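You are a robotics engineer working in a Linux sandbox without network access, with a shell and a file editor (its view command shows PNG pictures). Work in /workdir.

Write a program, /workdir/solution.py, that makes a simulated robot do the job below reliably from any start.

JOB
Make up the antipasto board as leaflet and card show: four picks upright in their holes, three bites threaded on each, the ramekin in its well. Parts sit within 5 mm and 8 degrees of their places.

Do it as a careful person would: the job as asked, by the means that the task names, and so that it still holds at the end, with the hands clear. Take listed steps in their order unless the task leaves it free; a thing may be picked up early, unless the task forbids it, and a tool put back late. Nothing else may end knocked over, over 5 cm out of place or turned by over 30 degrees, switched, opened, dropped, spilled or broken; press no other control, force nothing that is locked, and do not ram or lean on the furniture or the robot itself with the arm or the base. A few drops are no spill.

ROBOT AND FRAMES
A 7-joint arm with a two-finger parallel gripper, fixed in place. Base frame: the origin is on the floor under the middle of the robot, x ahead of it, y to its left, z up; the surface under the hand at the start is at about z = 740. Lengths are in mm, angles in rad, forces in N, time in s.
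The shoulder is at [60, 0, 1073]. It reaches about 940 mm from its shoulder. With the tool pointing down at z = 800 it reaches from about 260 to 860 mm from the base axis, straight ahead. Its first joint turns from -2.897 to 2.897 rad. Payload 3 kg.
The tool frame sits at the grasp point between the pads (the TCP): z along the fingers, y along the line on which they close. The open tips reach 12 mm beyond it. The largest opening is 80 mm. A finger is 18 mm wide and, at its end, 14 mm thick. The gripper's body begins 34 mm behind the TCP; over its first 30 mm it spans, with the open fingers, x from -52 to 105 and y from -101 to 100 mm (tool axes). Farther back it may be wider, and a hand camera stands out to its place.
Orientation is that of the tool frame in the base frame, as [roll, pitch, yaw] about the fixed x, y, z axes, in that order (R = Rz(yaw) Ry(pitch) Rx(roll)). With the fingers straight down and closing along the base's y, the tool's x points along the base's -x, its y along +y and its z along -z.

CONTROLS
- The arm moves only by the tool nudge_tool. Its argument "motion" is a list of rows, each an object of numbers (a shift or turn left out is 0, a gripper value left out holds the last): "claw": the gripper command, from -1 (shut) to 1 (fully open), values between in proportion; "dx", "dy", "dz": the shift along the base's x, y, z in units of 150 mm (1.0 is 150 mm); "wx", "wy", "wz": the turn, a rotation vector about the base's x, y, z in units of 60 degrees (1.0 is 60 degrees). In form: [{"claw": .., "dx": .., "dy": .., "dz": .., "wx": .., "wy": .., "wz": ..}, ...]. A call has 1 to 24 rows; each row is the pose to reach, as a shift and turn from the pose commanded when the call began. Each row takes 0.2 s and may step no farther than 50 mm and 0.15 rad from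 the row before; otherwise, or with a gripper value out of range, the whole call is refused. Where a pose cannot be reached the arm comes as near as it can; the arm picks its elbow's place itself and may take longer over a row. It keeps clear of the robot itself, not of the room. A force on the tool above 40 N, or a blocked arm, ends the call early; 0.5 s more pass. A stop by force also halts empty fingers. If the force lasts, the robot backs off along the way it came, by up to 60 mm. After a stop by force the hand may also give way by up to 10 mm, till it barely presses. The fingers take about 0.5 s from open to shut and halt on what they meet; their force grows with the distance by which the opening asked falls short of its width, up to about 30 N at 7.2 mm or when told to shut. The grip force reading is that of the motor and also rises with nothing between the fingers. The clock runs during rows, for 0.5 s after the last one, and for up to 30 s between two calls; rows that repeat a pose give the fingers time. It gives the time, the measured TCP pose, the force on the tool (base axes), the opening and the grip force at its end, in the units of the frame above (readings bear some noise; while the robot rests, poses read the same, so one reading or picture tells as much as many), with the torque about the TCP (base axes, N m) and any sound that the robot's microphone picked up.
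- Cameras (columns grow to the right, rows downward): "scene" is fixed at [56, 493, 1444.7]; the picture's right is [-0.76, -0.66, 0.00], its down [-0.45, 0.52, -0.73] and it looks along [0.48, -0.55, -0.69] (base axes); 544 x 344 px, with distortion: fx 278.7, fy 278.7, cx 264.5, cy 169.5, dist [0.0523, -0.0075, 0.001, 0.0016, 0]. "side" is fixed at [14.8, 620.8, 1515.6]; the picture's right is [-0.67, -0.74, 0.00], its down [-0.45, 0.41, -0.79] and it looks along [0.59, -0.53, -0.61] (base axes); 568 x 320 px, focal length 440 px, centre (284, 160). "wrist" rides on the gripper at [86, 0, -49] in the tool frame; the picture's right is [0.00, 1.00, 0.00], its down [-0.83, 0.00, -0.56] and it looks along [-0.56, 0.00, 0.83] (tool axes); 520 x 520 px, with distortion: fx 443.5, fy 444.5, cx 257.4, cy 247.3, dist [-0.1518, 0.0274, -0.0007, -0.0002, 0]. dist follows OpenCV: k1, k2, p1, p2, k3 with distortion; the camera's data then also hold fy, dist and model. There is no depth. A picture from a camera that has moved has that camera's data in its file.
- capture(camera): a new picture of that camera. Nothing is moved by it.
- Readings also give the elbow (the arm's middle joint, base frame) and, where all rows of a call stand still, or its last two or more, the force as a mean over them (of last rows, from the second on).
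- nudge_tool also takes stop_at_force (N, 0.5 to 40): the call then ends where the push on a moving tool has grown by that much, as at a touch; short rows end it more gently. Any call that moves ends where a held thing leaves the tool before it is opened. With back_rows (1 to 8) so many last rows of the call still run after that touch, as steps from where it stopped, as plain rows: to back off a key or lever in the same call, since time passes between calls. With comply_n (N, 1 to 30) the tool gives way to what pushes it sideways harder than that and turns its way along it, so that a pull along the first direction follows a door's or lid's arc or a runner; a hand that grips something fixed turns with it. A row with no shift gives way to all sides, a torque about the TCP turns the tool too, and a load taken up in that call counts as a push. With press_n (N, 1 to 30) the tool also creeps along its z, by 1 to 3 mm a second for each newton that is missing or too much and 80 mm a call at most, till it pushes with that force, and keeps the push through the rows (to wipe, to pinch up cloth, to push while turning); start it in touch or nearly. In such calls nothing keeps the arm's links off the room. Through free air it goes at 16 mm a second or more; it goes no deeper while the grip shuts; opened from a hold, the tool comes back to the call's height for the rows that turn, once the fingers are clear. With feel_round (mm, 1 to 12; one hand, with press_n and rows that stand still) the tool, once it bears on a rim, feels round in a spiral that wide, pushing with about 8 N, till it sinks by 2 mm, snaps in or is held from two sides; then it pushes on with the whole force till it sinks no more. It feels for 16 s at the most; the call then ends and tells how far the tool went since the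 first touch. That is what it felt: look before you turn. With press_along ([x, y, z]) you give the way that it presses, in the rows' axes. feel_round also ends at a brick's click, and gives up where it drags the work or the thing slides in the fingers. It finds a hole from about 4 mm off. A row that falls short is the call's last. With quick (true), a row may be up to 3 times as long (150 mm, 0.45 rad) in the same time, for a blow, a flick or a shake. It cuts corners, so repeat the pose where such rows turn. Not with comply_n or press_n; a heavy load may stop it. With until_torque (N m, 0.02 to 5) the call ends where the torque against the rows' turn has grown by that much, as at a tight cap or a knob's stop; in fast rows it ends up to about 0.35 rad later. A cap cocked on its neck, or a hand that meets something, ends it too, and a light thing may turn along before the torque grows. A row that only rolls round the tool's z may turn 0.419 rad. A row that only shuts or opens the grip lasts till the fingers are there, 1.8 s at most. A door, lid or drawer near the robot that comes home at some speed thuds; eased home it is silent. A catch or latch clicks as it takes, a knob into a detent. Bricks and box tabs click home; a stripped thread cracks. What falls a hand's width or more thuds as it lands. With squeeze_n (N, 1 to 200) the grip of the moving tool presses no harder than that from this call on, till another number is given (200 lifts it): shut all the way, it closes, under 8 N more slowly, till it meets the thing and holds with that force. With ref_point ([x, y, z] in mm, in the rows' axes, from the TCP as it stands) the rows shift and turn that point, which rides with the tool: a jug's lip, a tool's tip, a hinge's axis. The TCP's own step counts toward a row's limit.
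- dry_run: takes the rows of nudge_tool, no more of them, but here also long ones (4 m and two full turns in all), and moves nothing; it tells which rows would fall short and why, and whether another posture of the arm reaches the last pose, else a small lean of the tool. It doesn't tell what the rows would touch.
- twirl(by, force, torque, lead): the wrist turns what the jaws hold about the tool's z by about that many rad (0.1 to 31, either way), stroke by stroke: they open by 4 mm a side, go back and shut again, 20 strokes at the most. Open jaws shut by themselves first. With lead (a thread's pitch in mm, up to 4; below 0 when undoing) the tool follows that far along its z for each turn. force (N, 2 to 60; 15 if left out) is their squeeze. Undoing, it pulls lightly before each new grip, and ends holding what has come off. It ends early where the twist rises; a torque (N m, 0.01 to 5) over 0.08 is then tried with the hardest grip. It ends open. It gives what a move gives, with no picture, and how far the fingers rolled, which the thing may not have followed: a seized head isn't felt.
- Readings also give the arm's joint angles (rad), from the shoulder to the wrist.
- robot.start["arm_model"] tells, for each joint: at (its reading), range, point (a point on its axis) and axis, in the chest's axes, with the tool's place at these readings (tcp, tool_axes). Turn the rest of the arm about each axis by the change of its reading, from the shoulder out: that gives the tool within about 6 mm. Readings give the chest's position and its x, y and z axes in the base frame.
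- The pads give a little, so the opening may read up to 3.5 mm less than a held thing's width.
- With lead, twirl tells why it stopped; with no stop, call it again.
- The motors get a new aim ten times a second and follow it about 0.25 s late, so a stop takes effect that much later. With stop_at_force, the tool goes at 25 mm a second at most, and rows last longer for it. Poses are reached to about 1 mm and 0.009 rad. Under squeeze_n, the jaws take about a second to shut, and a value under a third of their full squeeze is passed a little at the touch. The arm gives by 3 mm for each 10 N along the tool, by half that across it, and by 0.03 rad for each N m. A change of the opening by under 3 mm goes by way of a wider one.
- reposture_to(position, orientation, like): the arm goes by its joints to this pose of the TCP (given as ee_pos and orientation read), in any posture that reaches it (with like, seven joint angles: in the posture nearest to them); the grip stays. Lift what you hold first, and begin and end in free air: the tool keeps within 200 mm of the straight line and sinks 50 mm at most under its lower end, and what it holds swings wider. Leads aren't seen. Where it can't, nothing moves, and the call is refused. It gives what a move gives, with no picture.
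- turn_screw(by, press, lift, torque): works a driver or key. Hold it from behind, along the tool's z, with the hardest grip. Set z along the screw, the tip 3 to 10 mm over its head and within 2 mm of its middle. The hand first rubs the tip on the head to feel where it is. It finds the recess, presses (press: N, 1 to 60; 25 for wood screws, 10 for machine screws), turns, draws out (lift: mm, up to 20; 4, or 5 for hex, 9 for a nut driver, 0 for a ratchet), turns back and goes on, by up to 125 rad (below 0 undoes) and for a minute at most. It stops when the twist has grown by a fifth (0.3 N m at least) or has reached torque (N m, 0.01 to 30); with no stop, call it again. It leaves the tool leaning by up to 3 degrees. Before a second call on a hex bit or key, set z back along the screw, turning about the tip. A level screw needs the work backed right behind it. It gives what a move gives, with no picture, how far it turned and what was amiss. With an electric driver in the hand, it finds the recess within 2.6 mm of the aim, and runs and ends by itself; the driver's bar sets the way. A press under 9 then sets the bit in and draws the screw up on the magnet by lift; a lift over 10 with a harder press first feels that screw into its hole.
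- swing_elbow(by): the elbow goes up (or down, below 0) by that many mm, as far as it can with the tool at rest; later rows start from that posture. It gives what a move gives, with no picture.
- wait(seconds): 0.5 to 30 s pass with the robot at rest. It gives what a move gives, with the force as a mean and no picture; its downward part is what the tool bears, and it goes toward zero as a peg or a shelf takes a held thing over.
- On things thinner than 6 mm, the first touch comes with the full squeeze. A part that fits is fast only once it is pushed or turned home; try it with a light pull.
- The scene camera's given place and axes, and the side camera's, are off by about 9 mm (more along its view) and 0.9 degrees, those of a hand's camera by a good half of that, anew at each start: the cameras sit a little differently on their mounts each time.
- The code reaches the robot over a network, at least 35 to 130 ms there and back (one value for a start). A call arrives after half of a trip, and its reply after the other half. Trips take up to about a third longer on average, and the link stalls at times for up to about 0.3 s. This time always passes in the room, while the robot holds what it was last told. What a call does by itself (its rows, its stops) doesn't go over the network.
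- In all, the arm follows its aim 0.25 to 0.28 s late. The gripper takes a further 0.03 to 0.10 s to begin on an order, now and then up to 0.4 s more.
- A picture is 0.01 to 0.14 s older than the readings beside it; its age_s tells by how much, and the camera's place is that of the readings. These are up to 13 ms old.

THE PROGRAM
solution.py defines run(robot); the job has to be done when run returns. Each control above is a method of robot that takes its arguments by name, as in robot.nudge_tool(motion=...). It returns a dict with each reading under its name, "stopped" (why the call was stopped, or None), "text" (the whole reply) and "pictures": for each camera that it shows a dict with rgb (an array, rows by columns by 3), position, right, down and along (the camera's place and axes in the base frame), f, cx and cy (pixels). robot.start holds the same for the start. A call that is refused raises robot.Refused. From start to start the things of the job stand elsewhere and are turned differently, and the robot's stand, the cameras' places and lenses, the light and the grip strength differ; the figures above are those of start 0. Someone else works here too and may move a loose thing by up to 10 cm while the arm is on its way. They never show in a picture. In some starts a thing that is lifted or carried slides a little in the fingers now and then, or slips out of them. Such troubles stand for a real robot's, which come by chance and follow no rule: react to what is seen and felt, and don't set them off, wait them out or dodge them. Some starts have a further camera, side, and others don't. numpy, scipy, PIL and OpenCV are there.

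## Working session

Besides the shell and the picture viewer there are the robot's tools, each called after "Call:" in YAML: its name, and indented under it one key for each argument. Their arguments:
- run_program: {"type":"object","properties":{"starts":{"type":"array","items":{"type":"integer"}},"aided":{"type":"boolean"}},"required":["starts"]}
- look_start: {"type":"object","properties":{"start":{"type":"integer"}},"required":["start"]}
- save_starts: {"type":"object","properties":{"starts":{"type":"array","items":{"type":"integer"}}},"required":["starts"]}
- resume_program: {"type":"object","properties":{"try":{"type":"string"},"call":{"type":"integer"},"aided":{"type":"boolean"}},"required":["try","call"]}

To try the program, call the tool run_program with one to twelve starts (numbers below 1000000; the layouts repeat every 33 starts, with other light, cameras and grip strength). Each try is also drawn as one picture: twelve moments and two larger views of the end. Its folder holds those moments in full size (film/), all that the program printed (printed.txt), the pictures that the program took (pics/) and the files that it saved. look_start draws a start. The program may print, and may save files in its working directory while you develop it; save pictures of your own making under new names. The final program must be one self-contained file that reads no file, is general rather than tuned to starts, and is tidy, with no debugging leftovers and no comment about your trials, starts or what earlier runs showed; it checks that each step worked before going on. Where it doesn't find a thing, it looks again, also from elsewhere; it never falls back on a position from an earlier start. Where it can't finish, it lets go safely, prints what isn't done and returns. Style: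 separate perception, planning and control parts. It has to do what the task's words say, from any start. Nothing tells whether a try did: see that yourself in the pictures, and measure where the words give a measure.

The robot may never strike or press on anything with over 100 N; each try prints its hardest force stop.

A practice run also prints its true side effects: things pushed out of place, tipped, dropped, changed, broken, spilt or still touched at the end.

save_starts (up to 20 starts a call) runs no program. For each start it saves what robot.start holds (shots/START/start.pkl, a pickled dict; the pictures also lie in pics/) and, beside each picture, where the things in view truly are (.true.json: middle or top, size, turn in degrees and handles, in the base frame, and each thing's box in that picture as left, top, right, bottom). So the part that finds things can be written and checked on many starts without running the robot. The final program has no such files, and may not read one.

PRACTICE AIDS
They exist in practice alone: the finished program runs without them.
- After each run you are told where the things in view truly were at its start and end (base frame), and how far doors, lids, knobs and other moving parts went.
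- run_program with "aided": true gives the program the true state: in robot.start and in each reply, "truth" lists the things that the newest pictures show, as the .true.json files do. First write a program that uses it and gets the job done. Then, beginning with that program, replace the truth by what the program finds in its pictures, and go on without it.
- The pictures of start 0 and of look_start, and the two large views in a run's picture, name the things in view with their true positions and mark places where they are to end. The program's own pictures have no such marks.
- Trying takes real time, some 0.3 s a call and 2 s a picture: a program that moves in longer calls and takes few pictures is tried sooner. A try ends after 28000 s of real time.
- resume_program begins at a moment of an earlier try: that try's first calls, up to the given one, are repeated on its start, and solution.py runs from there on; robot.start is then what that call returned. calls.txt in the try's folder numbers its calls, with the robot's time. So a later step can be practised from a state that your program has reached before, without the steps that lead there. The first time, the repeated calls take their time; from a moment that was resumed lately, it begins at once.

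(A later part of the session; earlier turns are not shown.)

View /workdir/v/st.png

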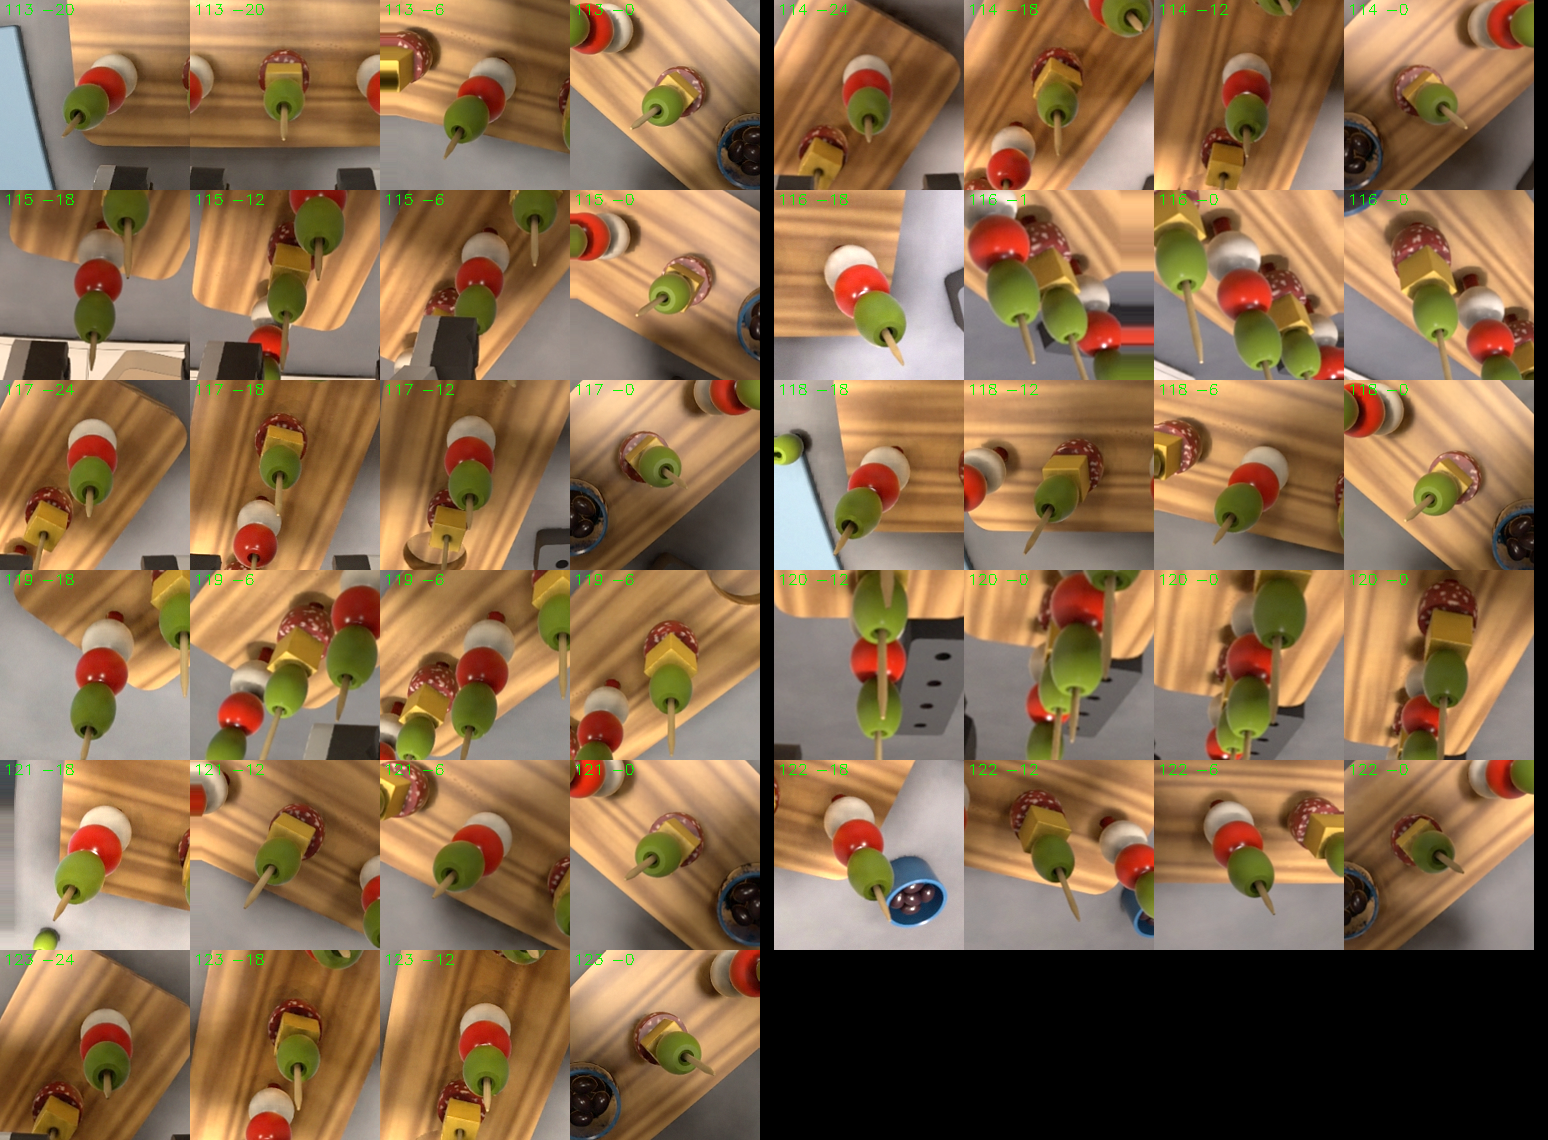

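```bash
cd /workdir && ls runs/034_start112/pics | tail -30; cat src/p2_plan.py
```

```text
366_wrist.json
366_wrist.png
370_wrist.json
370_wrist.png
372_wrist.json
372_wrist.png
374_wrist.json
374_wrist.png
376_wrist.json
376_wrist.png
378_wrist.json
378_wrist.png
381_wrist.json
381_wrist.png
384_wrist.json
384_wrist.png
388_wrist.json
388_wrist.png
392_wrist.json
392_wrist.png
396_wrist.json
396_wrist.png
398_wrist.json
398_wrist.png
403_wrist.json
403_wrist.png
406_wrist.json
406_wrist.png
409_wrist.json
409_wrist.png


# ======================================================================================
# Planning: reach, clearance, and the choice of views, grasps and routes
# ======================================================================================

SHOULDER = np.array([60.0, 0.0])
FINGERS_DOWN = np.diag([1.0, -1.0, -1.0, 1.0])
MIDDLE_TWIST = -0.785           # middle of the last joint's range
HEADINGS = np.arange(24) * np.pi / 12
UNUSABLE = 1e3                  # a cost from which on a choice is ruled out
LIFT = 45.0                     # how far a thing goes straight up when it is taken


def hand_pose(position, heading, tilt):
    """Tool pose with the camera's side toward `heading`; a positive tilt raises the camera."""
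    return yawed(heading, position) @ make_pose(turn=(0, -tilt, 0)) @ FINGERS_DOWN


def polar(poses):
    """Tool poses as radius, bearing, height, wrist twist and lean (3): a space in which lines are good paths."""
    offset = poses[..., :2, 3] - SHOULDER
    bearing = np.arctan2(offset[..., 1], offset[..., 0])
    heading = np.arctan2(poses[..., 0, 1], -poses[..., 1, 1])
    twist = MIDDLE_TWIST + wrap(np.pi - heading + bearing - MIDDLE_TWIST)
    level = Rotation.from_rotvec(heading[..., None] * UP).inv()
    lean = (level * Rotation.from_matrix(poses[..., :3, :3] @ FINGERS_DOWN[:3, :3])).as_rotvec()
    return np.concatenate([np.stack([norm(offset), bearing, poses[..., 2, 3], twist], axis=-1), lean], axis=-1)


def from_polar(coordinates):
    radius, bearing, z, twist, *lean = coordinates
    position = (*(SHOULDER + radius * np.array([np.cos(bearing), np.sin(bearing)])), z)
    return yawed(np.pi + bearing - twist, position) @ make_pose(turn=lean) @ FINGERS_DOWN


def leg(start, goal, step, turn):
    """Poses from one tool pose to another that speed up and slow down gently."""
    first, last = polar(start), polar(goal)
    change = last - first
    length = norm(change[:3] * (1, max(first[0], last[0]), 1))
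    angle = max(abs(change[1] - change[3]) + norm(change[4:]), abs(change[3]))
    count = int(1.5 * max(length / step, angle / turn)) + 1
    times = np.arange(1, count + 1) / count
    return [from_polar(first + change * t * t * (3 - 2 * t)) for t in times]


def path(start, corners, step, turn):
    """Poses from a start by way of the corners, at most `step` and `turn` apart."""
    return [pose for a, b in zip([start] + corners, corners) for pose in leg(a, b, step, turn)]


class Kinematics:
    """The arm's chain, solved with the elbow up."""

    def __init__(self, start):
        model, chest = start["arm_model"], np.array(start["chest position"], float)
        self.at = np.array(model["at"], float)
        self.points = np.array(model["point"], float) + chest
        self.axes = np.array(model["axis"], float) / norm(np.array(model["axis"], float))[:, None]
        self.tool = make_pose(model["tcp"] + chest, Rotation.from_matrix(np.transpose(model["tool_axes"])).as_rotvec())
        self.limits = np.array(model["range"], float)
        self.limits[3, 0], self.limits[5, 0] = 0.47, 0.05   # the stretched elbow and the wrist folded over

    def forward(self, joints):
        """Tool poses, and the points and directions of the joints' axes, for rows of joint angles."""
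        chain = np.tile(np.eye(4), (len(joints), 1, 1))
        points, axes = [], []
        for point, axis, angles in zip(self.points, self.axes, (joints - self.at).T):
            points.append(chain[:, :3, :3] @ point + chain[:, :3, 3])
            axes.append(chain[:, :3, :3] @ axis)
            link = np.tile(np.eye(4), (len(joints), 1, 1))
            link[:, :3, :3] = Rotation.from_rotvec(angles[:, None] * axis).as_matrix()
            link[:, :3, 3] = point - link[:, :3, :3] @ point
            chain = chain @ link
        return chain @ self.tool, np.stack(points, axis=1), np.stack(axes, axis=1)

    def joints_for(self, poses):
        """Joint angles for each pose, the points on their axes, and whether they reach it."""
        coordinates = polar(poses)
        joints = np.tile([0, 0.3, 0, 1.8, 0, 1.0, 0], (len(poses), 1))
        joints[:, 0], joints[:, 6] = coordinates[:, 1], coordinates[:, 3]
        moving = [0, 1, 3, 4, 5, 6]
        for _ in range(16):
            tools, points, axes = self.forward(joints)
            errors = np.hstack([(poses - tools)[:, :3, 3] / 400, turn_between(tools, poses)])
            slopes = np.concatenate([np.cross(axes, tools[:, None, :3, 3] - points) / 400, axes], axis=2)[:, moving]
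            damped = slopes @ np.swapaxes(slopes, 1, 2) + 1e-3 * np.eye(6)
            step = np.linalg.solve(damped, slopes @ errors[..., None])[..., 0]
            joints[:, moving] += step / np.maximum(1, norm(step) / 0.6)[:, None]
            joints = np.clip(joints, *(self.limits + [-0.05, 0.05]).T)
        return joints, points, norm(errors) < 0.01

    def solve(self, poses):
        """For each pose: the joints' distance from their limits (below 0 if out of reach), and the links' spheres."""
        joints, points, reached = self.joints_for(poses)
        margin = np.minimum(joints - self.limits[:, 0], self.limits[:, 1] - joints).min(axis=1)
        wrist, forearm = points[:, 5], points[:, 3] - points[:, 5]
        flange_end = poses[:, :3, 3] - 207 * poses[:, :3, 2]
        links = [flange_end, flange_end - 50 * poses[:, :3, 2], wrist, wrist + 0.25 * forearm, wrist + 0.5 * forearm]
        return np.where(reached, margin, -1.0), np.stack(links, axis=1)


LINK_RADII = np.array([55.0, 55.0, 70.0, 65.0, 65.0])       # of the spheres that Kinematics.solve gives


def skin(boxes, spacing=17.0):
    """Points on the faces of boxes."""
    points = []
    for low, high in boxes:
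        marks = [np.linspace(a, b, int(np.ceil((b - a) / spacing)) + 1) for a, b in zip(low, high)]
        grid = np.array(list(product(*marks)))
        points.append(grid[np.any(np.isclose(grid, low) | np.isclose(grid, high), axis=1)])
    return np.concatenate(points)


def box_distance(points, box):
    """Signed distance from points to a box given by its lowest and highest corner."""
    beyond = np.maximum(box[0] - points, points - box[1])
    return np.sqrt(np.square(np.maximum(beyond, 0)).sum(axis=-1)) + np.minimum(beyond.max(axis=-1), 0)


def tent_distance(points, size):
    """Signed distance, never too large, from points to a solid tent with a few mm to spare."""
    ridge_x, ridge_z = size[1] * np.sin(PANEL_LEAN), size[1] * np.cos(PANEL_LEAN)
    x, y, z = np.abs(points[..., 0] - ridge_x), np.abs(points[..., 1]), points[..., 2] - ridge_z
    from_faces, from_ends = np.maximum(x * np.cos(PANEL_LEAN) + z * np.sin(PANEL_LEAN), z), y - size[0] / 2
    outside = np.hypot(np.maximum(from_faces, 0), np.maximum(from_ends, 0))
    return outside + np.minimum(np.maximum(from_faces, from_ends), 0) - 3


def top_box(size):
    """Box of a given size that hangs under the origin."""
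    return np.array([(-size[0] / 2, -size[1] / 2, -size[2]), (size[0] / 2, size[1] / 2, 0)])


def balls_of(kind, pose):
    return np.column_stack([transform(pose, kind.balls[:, :3]), kind.balls[:, 3]])


BODY_SKIN = skin(HAND_BODY)


class Obstacles:
    """Everything on the table but one thing: the furniture as solids, the things as spheres."""

    def __init__(self, world, but=None):
        others = [t for t in world.things if t is not but and not (but and norm(t.position - but.position) < 10)]
        self.balls = np.concatenate([np.zeros((0, 4))] + [balls_of(t.kind, t.pose) for t in others + world.placed()])
        sockets = world.sockets + [t.middle for t in world.things if stands_in_socket(t.kind, t.pose)]
        blocks = [(make_pose((*place[:2], TABLE_Z + SOCKET_SIZE[2])), SOCKET_SIZE) for place in sockets]
        blocks += [(world.board, BOARD_SIZE), (world.prep, PREP_SIZE + (6, 6, 0))]
        self.solids = [(inverse(pose), partial(box_distance, box=top_box(size)))
                       for pose, size in blocks if pose is not None]
        self.solids += [(inverse(pose), partial(tent_distance, size=size)) for pose, size in world.panels]

    def from_solids(self, points, radii=0.0):
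        """Least distance from each row of points, or of spheres round them, to the table and the furniture."""
        least = (points[..., 2] - radii).min(axis=1) - TABLE_Z
        middle = points.mean(axis=1)
        extent = (norm(points - middle[:, None]) + radii).max(axis=1)
        for to_local, distance in self.solids:
            near = distance(transform(to_local, middle)) < extent + 40
            if near.any():
                least[near] = np.minimum(least[near], (distance(transform(to_local, points[near])) - radii).min(axis=1))
        return least

    def from_all(self, points, radii=0.0):
        """The same for the furniture and the things."""
        from_balls = (norm(points[:, :, None] - self.balls[:, :3]) - self.balls[:, 3]).min(axis=2, initial=np.inf)
        return np.minimum(self.from_solids(points, radii), (from_balls - radii).min(axis=1))

    def around(self, spots):
        """Free distance round spots on the table."""
        points = np.column_stack([spots[:, :2], np.full(len(spots), TABLE_Z + 5)])
        from_balls = (norm(points[:, None] - self.balls[:, :3]) - self.balls[:, 3]).min(axis=1, initial=np.inf)
        from_solids = [distance(transform(to_local, points)) for to_local, distance in self.solids]
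        return np.min(from_solids + [from_balls], axis=0)

    def boxes_from_balls(self, poses, boxes):
        """Least distance from boxes that ride on the tool to the spheres."""
        balls = self.balls[norm(self.balls[:, None, :3] - poses[:, :3, 3]).min(axis=1) < 220]
        local = transform(inverse(poses), balls[:, :3])
        return np.min([(box_distance(local, box) - balls[:, 3]).min(axis=1, initial=np.inf) for box in boxes], axis=0)

    def clearances(self, poses, opening, links):
        """For tool poses: room from fingers to furniture, fingers to things, and the rest of the arm to either."""
        fingers = finger_boxes(opening)
        body = np.min([self.from_solids(transform(poses, BODY_SKIN)), self.boxes_from_balls(poses, HAND_BODY),
                       self.from_all(links, LINK_RADII)], axis=0)
        return self.from_solids(transform(poses, skin(fingers, 10))), self.boxes_from_balls(poses, fingers), body


def shortage(room, least, ample):
    """Cost of having less room than is ample: 1 at the least, prohibitive below it."""
    return np.square(np.maximum(ample - room, 0) / (ample - least)) + UNUSABLE * (room < least)


def viewing_distance(kind):
    return 185.0 if kind in BITES else 230.0


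def jaw_opening(kind):
    """Opening with which the fingers pass a thing."""
    return kind.width + 13.0


def squeeze_for(thing):
    """A fallen pick is taken across the ends of the pads, where the full squeeze could force its stem out."""
    return 16.0 if thing.kind is PICK and not stands_in_socket(PICK, thing.pose) else thing.kind.squeeze


def grip_height(kind):
    """Where on its axis a thing is taken: a pick near its tip, the ramekin by its rim."""
    return {PICK: kind.height / 2 - 26, RAMEKIN: kind.height / 2 - 3}.get(kind, 0.0)


@dataclass(eq=False)
class Grasp:
    tool: np.ndarray
    thing: np.ndarray       # the thing's pose, with its z as it is to point in the end

    @property
    def held(self):
        """The thing's pose in the tool frame once the fingers have centred it."""
        held = inverse(self.tool) @ self.thing
        held[1, 3] = 0.0
        return held


PICK_TIP = PICK.height - HOLE_DEPTH     # height of a seated pick's tip over the board


def release_pose(slot, board, depth):
    """Where a thing is let go: in its seat, or, for a bite, threaded `depth` under the pick's tip."""
    pose = slot.pose.copy()
    if slot.kind in BITES:
        pose[2, 3] = max(pose[2, 3], PICK_TIP - depth)
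    return board @ pose


def search_ring(radius):
    """Level offsets round an aim, each across from the one before."""
    return [radius * np.array([np.cos(angle), np.sin(angle), 0]) for angle in np.array([0, 3, 1, 4, 2, 5]) * np.pi / 3]


class Planner:
    """Chooses tool poses and routes that the arm reaches with room to spare."""

    def __init__(self, kinematics, camera, world):
        self.kinematics, self.camera, self.world = kinematics, camera, world

    def cost(self, poses, opening, obstacles, rises=(0.0,), room=1.0):
        """Cost of the tool standing at each pose and at the given heights over it. `room` scales the clearances."""
        margin, links = self.kinematics.solve(poses)
        if max(rises) > 0:
            margin = np.minimum(margin, self.kinematics.solve(shifted(poses, max(rises) * UP))[0])
        cost = 3 * shortage(margin, 0.15, 0.5)
        worst = np.zeros(len(poses))
        for rise in rises:
            usable = cost + worst < UNUSABLE
            if usable.any():
                raised = shifted(poses[usable], rise * UP)
                floor, beside, body = np.divide(obstacles.clearances(raised, opening, links[usable] + rise * UP), room)
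                tight = shortage(floor, 0.8, 2) + 4 * shortage(beside, 1, 8) + 4 * shortage(body, 3, 12)
                worst[usable] = np.maximum(worst[usable], tight)
        return cost + worst

    def view(self, target, distance, twist, opening, unlike=(), tilt=0.0, lowest=0.0):
        """Tool pose that has a free sight of a point, from another side than the earlier views; or None."""
        options = list(product(HEADINGS, (-0.4, -0.2, 0.0, 0.2, 0.4), (1.0, 1.3, 1.7)))
        headings, leans, stretches = np.transpose(options)
        in_tool = transform(self.camera.mount, distance * stretches[:, None] * UP)
        poses = np.array([hand_pose(target, heading, lean) @ make_pose(-point)
                          for heading, lean, point in zip(headings, leans, in_tool)])
        sights = (poses @ self.camera.mount)[:, :3, 2]
        obstacles = Obstacles(self.world)
        cost = self.cost(poses, opening, obstacles, room=5.0) + UNUSABLE * (poses[:, 2, 3] < lowest)
        cost += 0.5 * np.abs(polar(poses)[:, 3] - twist) + 8 * (leans - tilt) ** 2 + 4 * (stretches - 1)
        cost += 10 * ramp(obstacles.from_all(target - sights[:, None] * np.arange(36, 140, 8)[:, None]), 14, 2)
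        for view in unlike:
            cost += 8 * ramp(np.arccos(np.clip(sights @ view.pose[:3, 2], -1, 1)), 0.7, 0.2)
        return poses[np.argmin(cost)] if cost.min() < UNUSABLE else None

    def placing(self, slot, held):
        """The best tool pose at which a thing that is held like this can be let go, and its cost."""
        spins = HEADINGS[::6] if slot.kind.square else HEADINGS
        depths = (26.0, 17.0) if slot.kind in BITES else (0.0,)
        seats = [release_pose(slot, self.world.board, depth) @ yawed(spin) for depth, spin in product(depths, spins)]
        poses = np.array(seats) @ inverse(held)
        cost = self.cost(poses, jaw_opening(slot.kind), Obstacles(self.world), (2.0, 20.0, 45.0))
        cost += np.repeat([(depths[0] - depth) / 6 for depth in depths], len(spins))
        cost += 0.25 * np.abs(polar(poses)[:, 3])
        return poses[np.argmin(cost)], cost.min()

    def over_the_tips(self, tool, kind, held):
        """A tool pose raised so far that the held thing hangs well over the picks."""
        bottom = (tool @ held)[2, 3] - kind.height / 2
        return shifted(tool, (self.world.board[2, 3] + PICK_TIP + 26 - bottom) * UP)

    def parking(self, kind, grasp):
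        """Tool pose that sets the held thing down as it lay, on the roomiest spot of the table; or None."""
        obstacles = Obstacles(self.world)
        height = TABLE_Z + grasp.thing[2, 3] - self.world.support_z(grasp.thing[:3, 3])
        spots = np.array([(*(SHOULDER + r * np.array([np.cos(a), np.sin(a)])), height)
                          for r, a in product(np.arange(400, 620, 30), np.arange(-1.4, 1.7, 0.06))])
        inside = np.array([self.world.table_margin(spot) for spot in spots])
        cost = shortage(np.minimum(obstacles.around(spots), inside - 20), 25, 130)
        best = spots[np.argsort(cost + norm(spots - self.world.board[:3, 3]) / 2000)[:4]]
        moves = np.array([yawed(yaw, spot) @ make_pose(-grasp.thing[:3, 3]) for spot, yaw in product(best, HEADINGS)])
        balls = balls_of(kind, grasp.thing)
        room = np.array([np.min(obstacles.around(points) - balls[:, 3]) for points in transform(moves, balls[:, :3])])
        poses = moves @ grasp.tool
        cost = self.cost(poses, jaw_opening(kind), obstacles, (2.0, 40.0))
        cost += np.abs(polar(poses)[:, 3]) + 5 * shortage(room, 5, 100)
        return poses[np.argmin(cost)] if cost.min() < UNUSABLE else None

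    def grasps_round(self, thing, heights, spins, tilts, rolls, farthest, as_ball=False):
        """Grasps at heights on a thing's axis, or round the vertical if it is taken as a ball, drawn back
        (by `farthest` at most) to keep the fingers over the surface. Each comes with its tilt and a cost."""
        kind = thing.kind
        floor = self.world.support_z(thing.position) + {PICK: 1.0, RAMEKIN: 2.0 + WELL_DEPTH}.get(kind, 2.0)
        base = thing.pose if kind.square else along_axis(thing.position, thing.pose[:3, 2])
        ways = [base] + [base @ make_pose(turn=(np.pi, 0, 0))] * int(kind in BITES and is_lying(base) and not as_ball)
        tips = np.concatenate([box_corners(box) for box in finger_boxes(jaw_opening(kind))])
        options = []
        for way, height, spin, tilt, roll in product(ways, heights, spins, np.radians(tilts), np.radians(rolls)):
            frame = make_pose(thing.position) if as_ball else way
            tool = frame @ hand_pose(height * UP, spin, tilt) @ make_pose(turn=(roll, 0, 0))
            if tool[2, 2] < -0.55 and abs(tool[2, 1]) < 0.55:
                least = max(2.0, (floor - transform(tool, tips)[:, 2].min()) / -tool[2, 2])
                cost, most = 3 * tilt_of(tool) ** 2 + 2 * tilt ** 2 + 6 * tool[2, 1] ** 2, farthest
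                if kind is PICK:        # its stem is to pass through the pads, and better aslant than square
                    cost, most = cost + 6 * (abs(tilt) > 1.45), min(most, FINGER_REACH - 1 + 8 * np.cos(tilt))
                options += [(Grasp(tool @ make_pose(-back * UP), way), tilt, cost + 0.25 * back)
                            for back in (least, least + 3.5) if back < most and (back == least or back < 9.5)]
        return options

    def rate_grasps(self, thing, options, twist, room=1.0):
        poses, cost = np.array([grasp.tool for grasp, _, _ in options]), np.array([cost for _, _, cost in options])
        cost += 0.25 * np.abs(polar(poses)[:, 3] - twist)
        cost += sum(6 * (norm(turn_between(old, poses)) < 0.3) for old in thing.tried)
        obstacles = Obstacles(self.world, but=thing)
        return cost + self.cost(poses, jaw_opening(thing.kind), obstacles, (0.0, 12.0, 40.0), room)

    def grasp(self, thing, slot, twist):
        """The grasp that suits where a thing lies, its slot and the way between them; or None."""
        spins = HEADINGS[::6] if thing.kind.square else HEADINGS
        tilts = (-60, -50, -40, -30, -22, -15, -8, 0, 10, 20, 30, 40, 50, 60, 70, 80, 90)
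        farthest = 15.0 if thing.kind is PICK and is_lying(thing.pose) else 9.5
        options = self.grasps_round(thing, [grip_height(thing.kind)], spins, tilts, [0], farthest)
        if not options:
            return None
        cost, placings = self.rate_grasps(thing, options, twist), {}
        best, least = None, UNUSABLE
        for index in np.argsort(cost):
            grasp, tilt, _ = options[index]
            if cost[index] >= least:
                break
            if tilt not in placings:
                placings[tilt] = self.placing(slot, grasp.held)
            seat, seat_cost = placings[tilt]
            if cost[index] + seat_cost < least and self.can_carry(thing, grasp, seat):
                best, least = grasp, cost[index] + seat_cost
        return best

    def can_carry(self, thing, grasp, seat):
        load = (thing.kind, grasp.held)
        start, goal = shifted(grasp.tool, LIFT * UP), self.over_the_tips(seat, *load)
        return self.route(start, goal, thing.kind.width, load, but=thing) is not None

    def makeshift_grasp(self, thing, twist):
        """Any grasp that gets a thing out of a tight spot, to be set down elsewhere; or None."""
        kind = thing.kind
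        if stands_in_socket(kind, thing.pose):
            return None
        heights = np.arange(-18, 55, 12) if kind is PICK else [grip_height(kind)]
        spins, farthest = np.arange(48) * np.pi / 24, 9.5 if kind is RAMEKIN else 16.0
        for step in (10, 5):
            rolls = range(-20, 21, step) if kind in BITES else [0]
            options = self.grasps_round(thing, heights, spins, range(-90, 91, step), rolls, farthest)
            if kind in BITES and tilt_of(thing.pose) > 0.15:
                balls = self.grasps_round(thing, heights, spins, range(-50, 51, step), rolls, farthest, as_ball=True)
                options += [(grasp, tilt, cost + 2) for grasp, tilt, cost in balls]
            batches = [options[i:i + 1000] for i in range(0, len(options), 1000)]
            cost = [each for batch in batches for each in self.rate_grasps(thing, batch, twist, 0.7)]
            if min(cost, default=UNUSABLE) < UNUSABLE:
                return options[np.argmin(cost)][0]
        return None

    def route(self, start, goal, opening, load=None, but=None):
        """Corners of a free route between two tool poses. `load` is the held thing's kind and pose in the tool."""
        obstacles = Obstacles(self.world, but)
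        best = (-np.inf, None)
        for corners in self.route_options(start, goal, keep_lean=load is not None):
            poses = np.array([start] + path(start, corners, 30.0, 0.25))
            margin, links = self.kinematics.solve(poses)
            room = np.min(obstacles.clearances(poses, opening, links), axis=0)
            if load:
                balls = balls_of(*load)
                room = np.minimum(room, obstacles.from_all(transform(poses, balls[:, :3]), balls[:, 3]))
            from_ends = [room[i] + 0.25 * norm(poses[:, :3, 3] - poses[i, :3, 3]) for i in (0, -1)]
            spare = np.min(room - np.minimum(25.0, np.minimum(*from_ends)))
            if margin.min() >= min(0.1, margin[0]) and spare > best[0]:
                best = (spare, corners)
            if best[0] > -3:
                break
        return best[1] if best[0] > -18 else None

    @staticmethod
    def route_options(start, goal, keep_lean):
        """Routes from the most direct to the highest, the higher ones also drawn in toward the robot."""
        yield [goal]
        top = max(start[2, 3], goal[2, 3])
        for z, reach in product(sorted({top, top + 45, max(top, 1010), max(top, 1090)}), (np.inf, 620, 480)):
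            corners = []
            for end in (start, goal):
                place = polar(end)
                if place[0] > reach and not keep_lean:
                    place[4:] = 0
                place[0], place[2] = min(place[0], reach), z
                corners.append(from_polar(place))
            yield corners + [goal]
```

View /workdir/runs/034_start112/film.png

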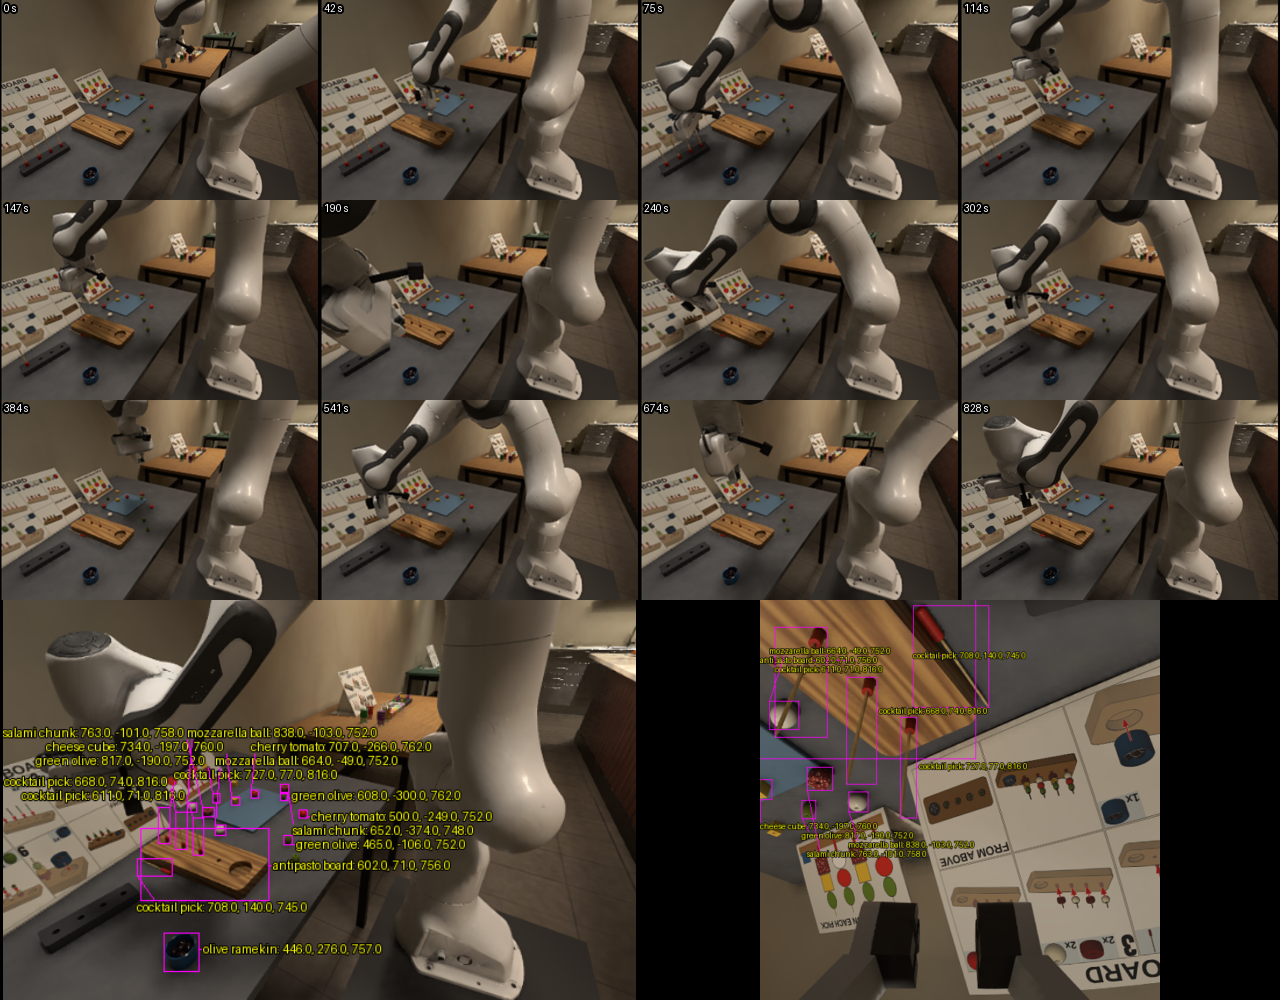

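```bash
cd /workdir && cat src/p0_model.py src/p3_control.py
```

```text
"""Makes up the antipasto board: four picks, three bites on each, then the ramekin.

The file has five parts: the model of the things, perception, planning, control and the job.
Lengths are in mm and angles in rad. A pose is a 4 x 4 matrix in the robot's base frame.
"""
from contextlib import suppress
from dataclasses import dataclass, field
from functools import partial
from itertools import product

import cv2
import numpy as np
from scipy import ndimage
from scipy.spatial.transform import Rotation

# ======================================================================================
# Model: geometry helpers and the shapes of the things
# ======================================================================================

UP = np.array([0.0, 0.0, 1.0])


def make_pose(position=(0, 0, 0), turn=(0, 0, 0)):
    """Pose from a position and a rotation vector."""
    pose = np.eye(4)
    pose[:3, :3] = Rotation.from_rotvec(np.array(turn, float)).as_matrix()
    pose[:3, 3] = position
    return pose


def yawed(yaw, position=(0, 0, 0)):
    return make_pose(position, (0, 0, yaw))


def shifted(pose, shift):
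    """The pose, moved along the base axes."""
    return make_pose(shift) @ pose


def along_axis(position, axis, spin=0.0):
    """Pose whose z is the given axis and whose y is level before the spin."""
    heading = np.arctan2(axis[1], axis[0])
    tilt = np.arctan2(np.hypot(axis[0], axis[1]), axis[2])
    return yawed(heading, position) @ make_pose(turn=(0, tilt, 0)) @ yawed(spin)


def transform(pose, points):
    """Maps n points by one pose or by a stack of poses."""
    return points @ np.swapaxes(pose[..., :3, :3], -1, -2) + pose[..., None, :3, 3]


def inverse(pose):
    return np.linalg.inv(pose)


def norm(vectors):
    return np.linalg.norm(vectors, axis=-1)


def wrap(angle):
    return (angle + np.pi) % (2 * np.pi) - np.pi


def tilt_of(pose):
    """Angle between the pose's z line and the vertical."""
    return np.arccos(np.clip(np.abs(pose[..., 2, 2]), 0, 1))


def is_lying(pose):
    return tilt_of(pose) > 0.9


def turn_between(first, second):
    """Rotation vector, in base axes, from one pose to another."""
    return Rotation.from_matrix(second[..., :3, :3] @ np.swapaxes(first[..., :3, :3], -1, -2)).as_rotvec()


def revolved(profile, x=0.0):
    """Points on the circles of a list of (radius, height), about an upright axis at x."""
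    angles = np.linspace(0, 2 * np.pi, 36, endpoint=False)
    return np.array([(x + r * np.cos(a), r * np.sin(a), z) for r, z in profile for a in angles])


def barrel(radius, pole_radius, height):
    """Points on an ellipsoid whose poles are cut flat."""
    last = np.arccos(pole_radius / radius)
    latitudes = np.linspace(-last, last, 15)
    return revolved(zip(radius * np.cos(latitudes), height / 2 * np.sin(latitudes) / np.sin(last)))


def slab(length, width, bottom, top, corner=0.0):
    """Points round a box with rounded upright edges."""
    angles, x, y = np.linspace(0, np.pi / 2, 7), length / 2 - corner, width / 2 - corner
    return np.array([(sx * (x + corner * np.cos(a)), sy * (y + corner * np.sin(a)), z)
                     for sx, sy, z, a in product((-1, 1), (-1, 1), (bottom, top), angles)])


@dataclass(eq=False)
class Patch:
    """A convex piece of one colour. A hole shows only from the side that `facing` (z, +-1) names."""
    points: np.ndarray
    colour: str
    facing: int = 0


@dataclass(eq=False)
class Kind:
    """A sort of loose thing, with its middle at the origin and its axis along z."""
    name: str
    colour: str
    width: float
    height: float
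    patches: list
    balls: np.ndarray           # spheres (x, y, z, radius) that cover it
    squeeze: float = 15.0
    square: bool = False


def bite(name, colour, width, height, body, bulk, square=False):
    bores = [Patch(revolved([(BORE_RADIUS, side * height / 2)]), "hole", side) for side in (1, -1)]
    return Kind(name, colour, width, height, [Patch(body, colour)] + bores, np.array([[0, 0, 0, bulk]]), square=square)


BORE_RADIUS = 3.7
MOZZARELLA = bite("mozzarella", "white", 28, 25, barrel(14.4, 7.4, 25), 14.5)
TOMATO = bite("tomato", "red", 26, 24, barrel(13.3, 6.3, 24), 13.5)
OLIVE = bite("olive", "green", 20, 25, barrel(10.2, 6.1, 25), 12.0)
SALAMI = bite("salami", "red", 32, 16, barrel(15.8, 14.8, 16), 17.0)
CHEESE = bite("cheese", "yellow", 20, 20, slab(20, 20, -10, 10), 14.5, square=True)
BITES = (MOZZARELLA, TOMATO, OLIVE, SALAMI, CHEESE)

FOOT_LENGTH, FOOT_RADIUS = 32.0, 5.0
PICK = Kind("pick", "red", 3, 125,
            [Patch(revolved([(3.6, -62.5), (FOOT_RADIUS, -59.5), (FOOT_RADIUS, -30.5)]), "red"),
             Patch(revolved([(1.5, -30.5), (1.5, 54), (0.4, 62.5)]), "wood")],
            np.array([[0, 0, z, 5.5 if z < -30 else 2.5] for z in np.linspace(-58, 60.5, 21)]), squeeze=200.0)
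RAMEKIN = Kind("ramekin", "blue", 52, 34, [Patch(revolved([(22.5, -17), (25.3, -13.5), (26, 17)]), "blue")],
               np.array([[*point, 9.5] for point in revolved([(17.5, -9), (17.5, 10)])[::3]]), squeeze=200.0)

# What the card shows on each pick, bottom bite first, from the far end of the board to the well.
RECIPE = ((MOZZARELLA, TOMATO, OLIVE), (SALAMI, CHEESE, OLIVE)) * 2

TABLE_Z = 740.0
ROBOT_RADIUS = 280.0

# Furniture has its origin in the middle of its top face. The board's x points to the well.
BOARD_SIZE = np.array([320.0, 120.0, 32.0])
HOLE_X, HOLE_RADIUS, HOLE_DEPTH = (-125.0, -67.0, -9.0, 49.0), 5.3, 18.0
WELL_X, WELL_RADIUS, WELL_DEPTH = 114.6, 27.5, 20.0
BOARD_BODY = Patch(slab(*BOARD_SIZE[:2], -BOARD_SIZE[2], 0, corner=14), "wood")
BOARD_HOLES = [Patch(revolved([(HOLE_RADIUS, 0)], x), "hole", 1) for x in HOLE_X]
BOARD_WELL = Patch(revolved([(WELL_RADIUS, 0)], WELL_X), "rim", 1)
BOARD_OPENINGS = BOARD_HOLES + [BOARD_WELL]

PREP_SIZE = np.array([230.0, 185.0, 10.0])
PREP_BODY = Patch(slab(*PREP_SIZE[:2], -PREP_SIZE[2], 0), "blue")

# The pick stand, as one block round each of its sockets.
SOCKET_SIZE, SOCKET_DEPTH = np.array([54.0, 54.0, 22.0]), 12.0


def stands_in_socket(kind, pose):
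    return kind is PICK and tilt_of(pose) < 0.4


# Leaflet and card are tents. Their origin is the middle of the front foot; x points behind them.
PANEL_SIZES, PANEL_LEAN = ((420.0, 297.0), (260.0, 184.0)), 0.436


def panel_face(width, length):
    back, top = length * np.sin(PANEL_LEAN), length * np.cos(PANEL_LEAN)
    grid = product(np.linspace(0, 1, 12), np.linspace(-width / 2, width / 2, 12))
    return np.array([(share * back, y, share * top) for share, y in grid])


# The hand as boxes (lowest corner, highest corner) in the tool frame.
HAND_BODY = np.array([
    [(-21, -101, -100), (21, 101, -34)],    # palm
    [(-52, -24, -100), (-20, 24, -44)],     # lug on its back
    [(20, -15, -110), (70, 15, -68)],       # camera bracket
    [(66, -16, -92), (108, 16, -48)],       # camera
    [(-46, -46, -160), (46, 46, -98)],      # flange
], float)
FINGER_REACH = 12.0


def finger_boxes(opening):
    half = opening / 2
    right = np.array([[(-9, half, -9), (9, half + 16, FINGER_REACH)], [(-10.5, half + 6, -34), (10.5, half + 27, -9)]])
    left = np.sort(right * [1, -1, 1], axis=1)
    return np.concatenate([right, left])


def box_corners(box):
    return np.array(list(product(*np.transpose(box))))


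@dataclass(eq=False)
class Thing:
    """A loose thing that has been seen, and how often it has since been looked for in vain."""
    kind: Kind
    pose: np.ndarray
    missed: int = 0
    failures: int = 0
    tried: list = field(default_factory=list)       # tool poses of grasps that came to nothing

    @property
    def position(self):
        return self.pose[:3, 3]

    @property
    def middle(self):
        """The middle of its coloured part."""
        points = self.kind.patches[0].points
        return transform(self.pose, (points.min(axis=0) + points.max(axis=0))[None] / 2)[0]


@dataclass(eq=False)
class Slot:
    """A place in the finished board. Its pose is in the board's frame."""
    kind: Kind
    pose: np.ndarray
    label: str
    filled: bool = False
    lean: np.ndarray = field(default_factory=lambda: np.zeros(3))       # for a bite: how far its pick's tip is aside


def leaflet_steps():
    """The places to fill, step by step: picks, bottom bites, middle bites, olives, ramekin."""
    pick_z = PICK.height / 2 - HOLE_DEPTH
    steps = [[Slot(PICK, make_pose((x, 0, pick_z)), f"pick {i + 1}") for i, x in enumerate(HOLE_X)]]
    for level in range(3):
        steps.append([])
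        for i, (x, stack) in enumerate(zip(HOLE_X, RECIPE)):
            z = FOOT_LENGTH - HOLE_DEPTH + sum(kind.height for kind in stack[:level]) + stack[level].height / 2
            steps[-1].append(Slot(stack[level], make_pose((x, 0, z)), f"{stack[level].name} on pick {i + 1}"))
    return steps + [[Slot(RAMEKIN, make_pose((WELL_X, 0, RAMEKIN.height / 2 - WELL_DEPTH)), "ramekin in its well")]]


@dataclass(eq=False)
class World:
    """What is known of the table."""
    steps: list = field(default_factory=leaflet_steps)
    table: np.ndarray = None                        # outline
    board: np.ndarray = None
    prep: np.ndarray = None
    panels: list = field(default_factory=list)      # (pose, size)
    sockets: list = field(default_factory=list)     # where picks have stood in the stand
    things: list = field(default_factory=list)

    @property
    def slots(self):
        return [slot for step in self.steps for slot in step]

    def stack_of(self, slot):
        """All the places over the same hole as this one."""
        return [other for other in self.slots if other.pose[0, 3] == slot.pose[0, 3]]

    def placed(self):
        return [Thing(slot.kind, self.board @ slot.pose) for slot in self.slots if slot.filled]

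    def table_margin(self, position):
        """How far a point lies within the table's edge and outside the robot's own foot."""
        within_edge = cv2.pointPolygonTest(self.table, tuple(map(float, position[:2])), True)
        return min(within_edge, norm(position[:2]) - ROBOT_RADIUS)

    def support_z(self, position):
        """Height of the surface under a point."""
        for pose, size in ((self.board, BOARD_SIZE), (self.prep, PREP_SIZE)):
            if pose is not None and np.all(np.abs(transform(inverse(pose), position[None])[0, :2]) < size[:2] / 2):
                return pose[2, 3]
        return TABLE_Z

    def is_over_board(self, position):
        return self.support_z(position) == self.board[2, 3]


# ======================================================================================
# Control: moving the arm and the fingers
# ======================================================================================

class Setback(Exception):
    """A step did not work out. The job may try it again."""


class DeadEnd(Exception):
    """Something has gone wrong that the job cannot make good."""


class Arm:
    """Turns tool poses into calls of the robot and keeps track of the pose that it was told."""

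    ROWS, SHIFT_UNIT, TURN_UNIT = 24, 150.0, np.pi / 3
    FULL_OPENING, EMPTY_OPENING = 80.0, 0.7     # shut fingers that read less than the latter hold nothing

    def __init__(self, robot):
        self.robot, self.reading = robot, robot.start
        self.aim, self.checks = self.pose, 0
        self.asked_opening = min(self.opening, self.FULL_OPENING)

    @property
    def pose(self):
        return make_pose(self.reading["ee_pos"], Rotation.from_euler("xyz", self.reading["orientation"]).as_rotvec())

    @property
    def opening(self):
        return float(self.reading["opening"])

    @property
    def span(self):
        """The widest that the fingers will stand during the next move."""
        return max(self.opening, self.asked_opening)

    def call(self, control, **arguments):
        try:
            self.reading = control(**arguments)
        except self.robot.Refused as refusal:
            raise Setback(f"the robot refused a call ({refusal})") from refusal

    def row(self, pose):
        shift, turn = (pose - self.aim)[:3, 3] / self.SHIFT_UNIT, turn_between(self.aim, pose) / self.TURN_UNIT
        values = (2 * self.asked_opening / self.FULL_OPENING - 1, *shift, *turn)
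        return dict(zip(("claw", "dx", "dy", "dz", "wx", "wy", "wz"), map(float, values)))

    def follow(self, poses, **options):
        """Runs through the poses, one row each. Tells whether it got to the end."""
        while poses:
            far = np.flatnonzero(norm(turn_between(self.aim, np.array(poses))) > 2.6)
            count = min([self.ROWS, len(poses), *far[:1]])
            self.call(self.robot.nudge_tool, motion=[self.row(pose) for pose in poses[:count]], **options)
            if self.reading["stopped"]:
                return False
            self.aim, poses = poses[count - 1], poses[count:]
        return True

    def correct_aim(self):
        """Each arrival scatters a little; their mean tells where the arm is really being held."""
        shift, turn = (self.pose - self.aim)[:3, 3], turn_between(self.aim, self.pose)
        self.checks = 0 if norm(shift) > 4 or norm(turn) > 0.04 else self.checks + 1
        share = max(1 / (self.checks + 1), 0.15)
        attitude = make_pose(turn=turn_between(np.eye(4), self.aim))
        self.aim = make_pose(self.aim[:3, 3] + share * shift, share * turn) @ attitude

    def forget_aim(self):
        self.aim, self.checks = self.pose, 0

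    def move(self, corners, step=42.0, turn=0.135):
        """Goes through free air by way of the corners."""
        poses = path(self.aim, corners, step, turn)
        if not self.follow(poses + poses[-1:]):
            self.forget_aim()
            raise Setback(f"the arm was stopped on its way ({self.reading['stopped']})")
        self.correct_aim()
        if norm((self.pose - corners[-1])[:3, 3]) > 10:
            raise Setback("the arm fell short of its pose")

    def rise(self, height, step=20.0):
        self.move([shifted(self.aim, height * UP)], step)

    def lower(self, z, force, step):
        """Goes straight down to a height, slowly at the last, or until a touch. Gives the height that is left."""
        drop = self.aim[2, 3] - z
        heights = [height for height in (*np.arange(drop - step, 3.0, -step), 3.0, 2.0, 1.0) if height < drop] + [0.0]
        if not self.follow([shifted(self.aim, (height - drop) * UP) for height in heights], stop_at_force=force):
            self.aim[2, 3] = self.pose[2, 3]
        return self.pose[2, 3] - z

    def set_fingers(self, opening, **options):
        self.asked_opening = float(np.clip(opening, 0, self.FULL_OPENING))
        self.follow([self.aim.copy()] * 2, **options)

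    def grips_something(self):
        """Whether the shut fingers still stand apart once they have come to rest."""
        if self.asked_opening > 0:
            return False
        self.forget_aim()
        self.set_fingers(0)
        return self.opening > self.EMPTY_OPENING

    def straighten_elbow(self):
        """Swings the elbow back up, where the planner expects it, if it has drifted aside."""
        joints = self.reading["joint angles"]
        if abs(np.sin(joints[2]) * np.sin(joints[1])) > 0.12:
            self.call(self.robot.swing_elbow, by=150)
            self.forget_aim()

    @property
    def is_contorted(self):
        """Whether the shoulder or the wrist has flipped over, which brings the joints near their limits."""
        joints = self.reading["joint angles"]
        return abs(joints[2]) > 1.4 or abs(joints[4]) > 2.3 or joints[5] < 0.0

    def reposture(self, pose, joints):
        angles = Rotation.from_matrix(pose[:3, :3]).as_euler("xyz")
        self.call(self.robot.reposture_to,
                  position=pose[:3, 3].tolist(), orientation=angles.tolist(), like=joints.tolist())
        self.forget_aim()

    def picture(self):
        return self.robot.capture(camera="wrist")["pictures"]["wrist"]["rgb"]
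```

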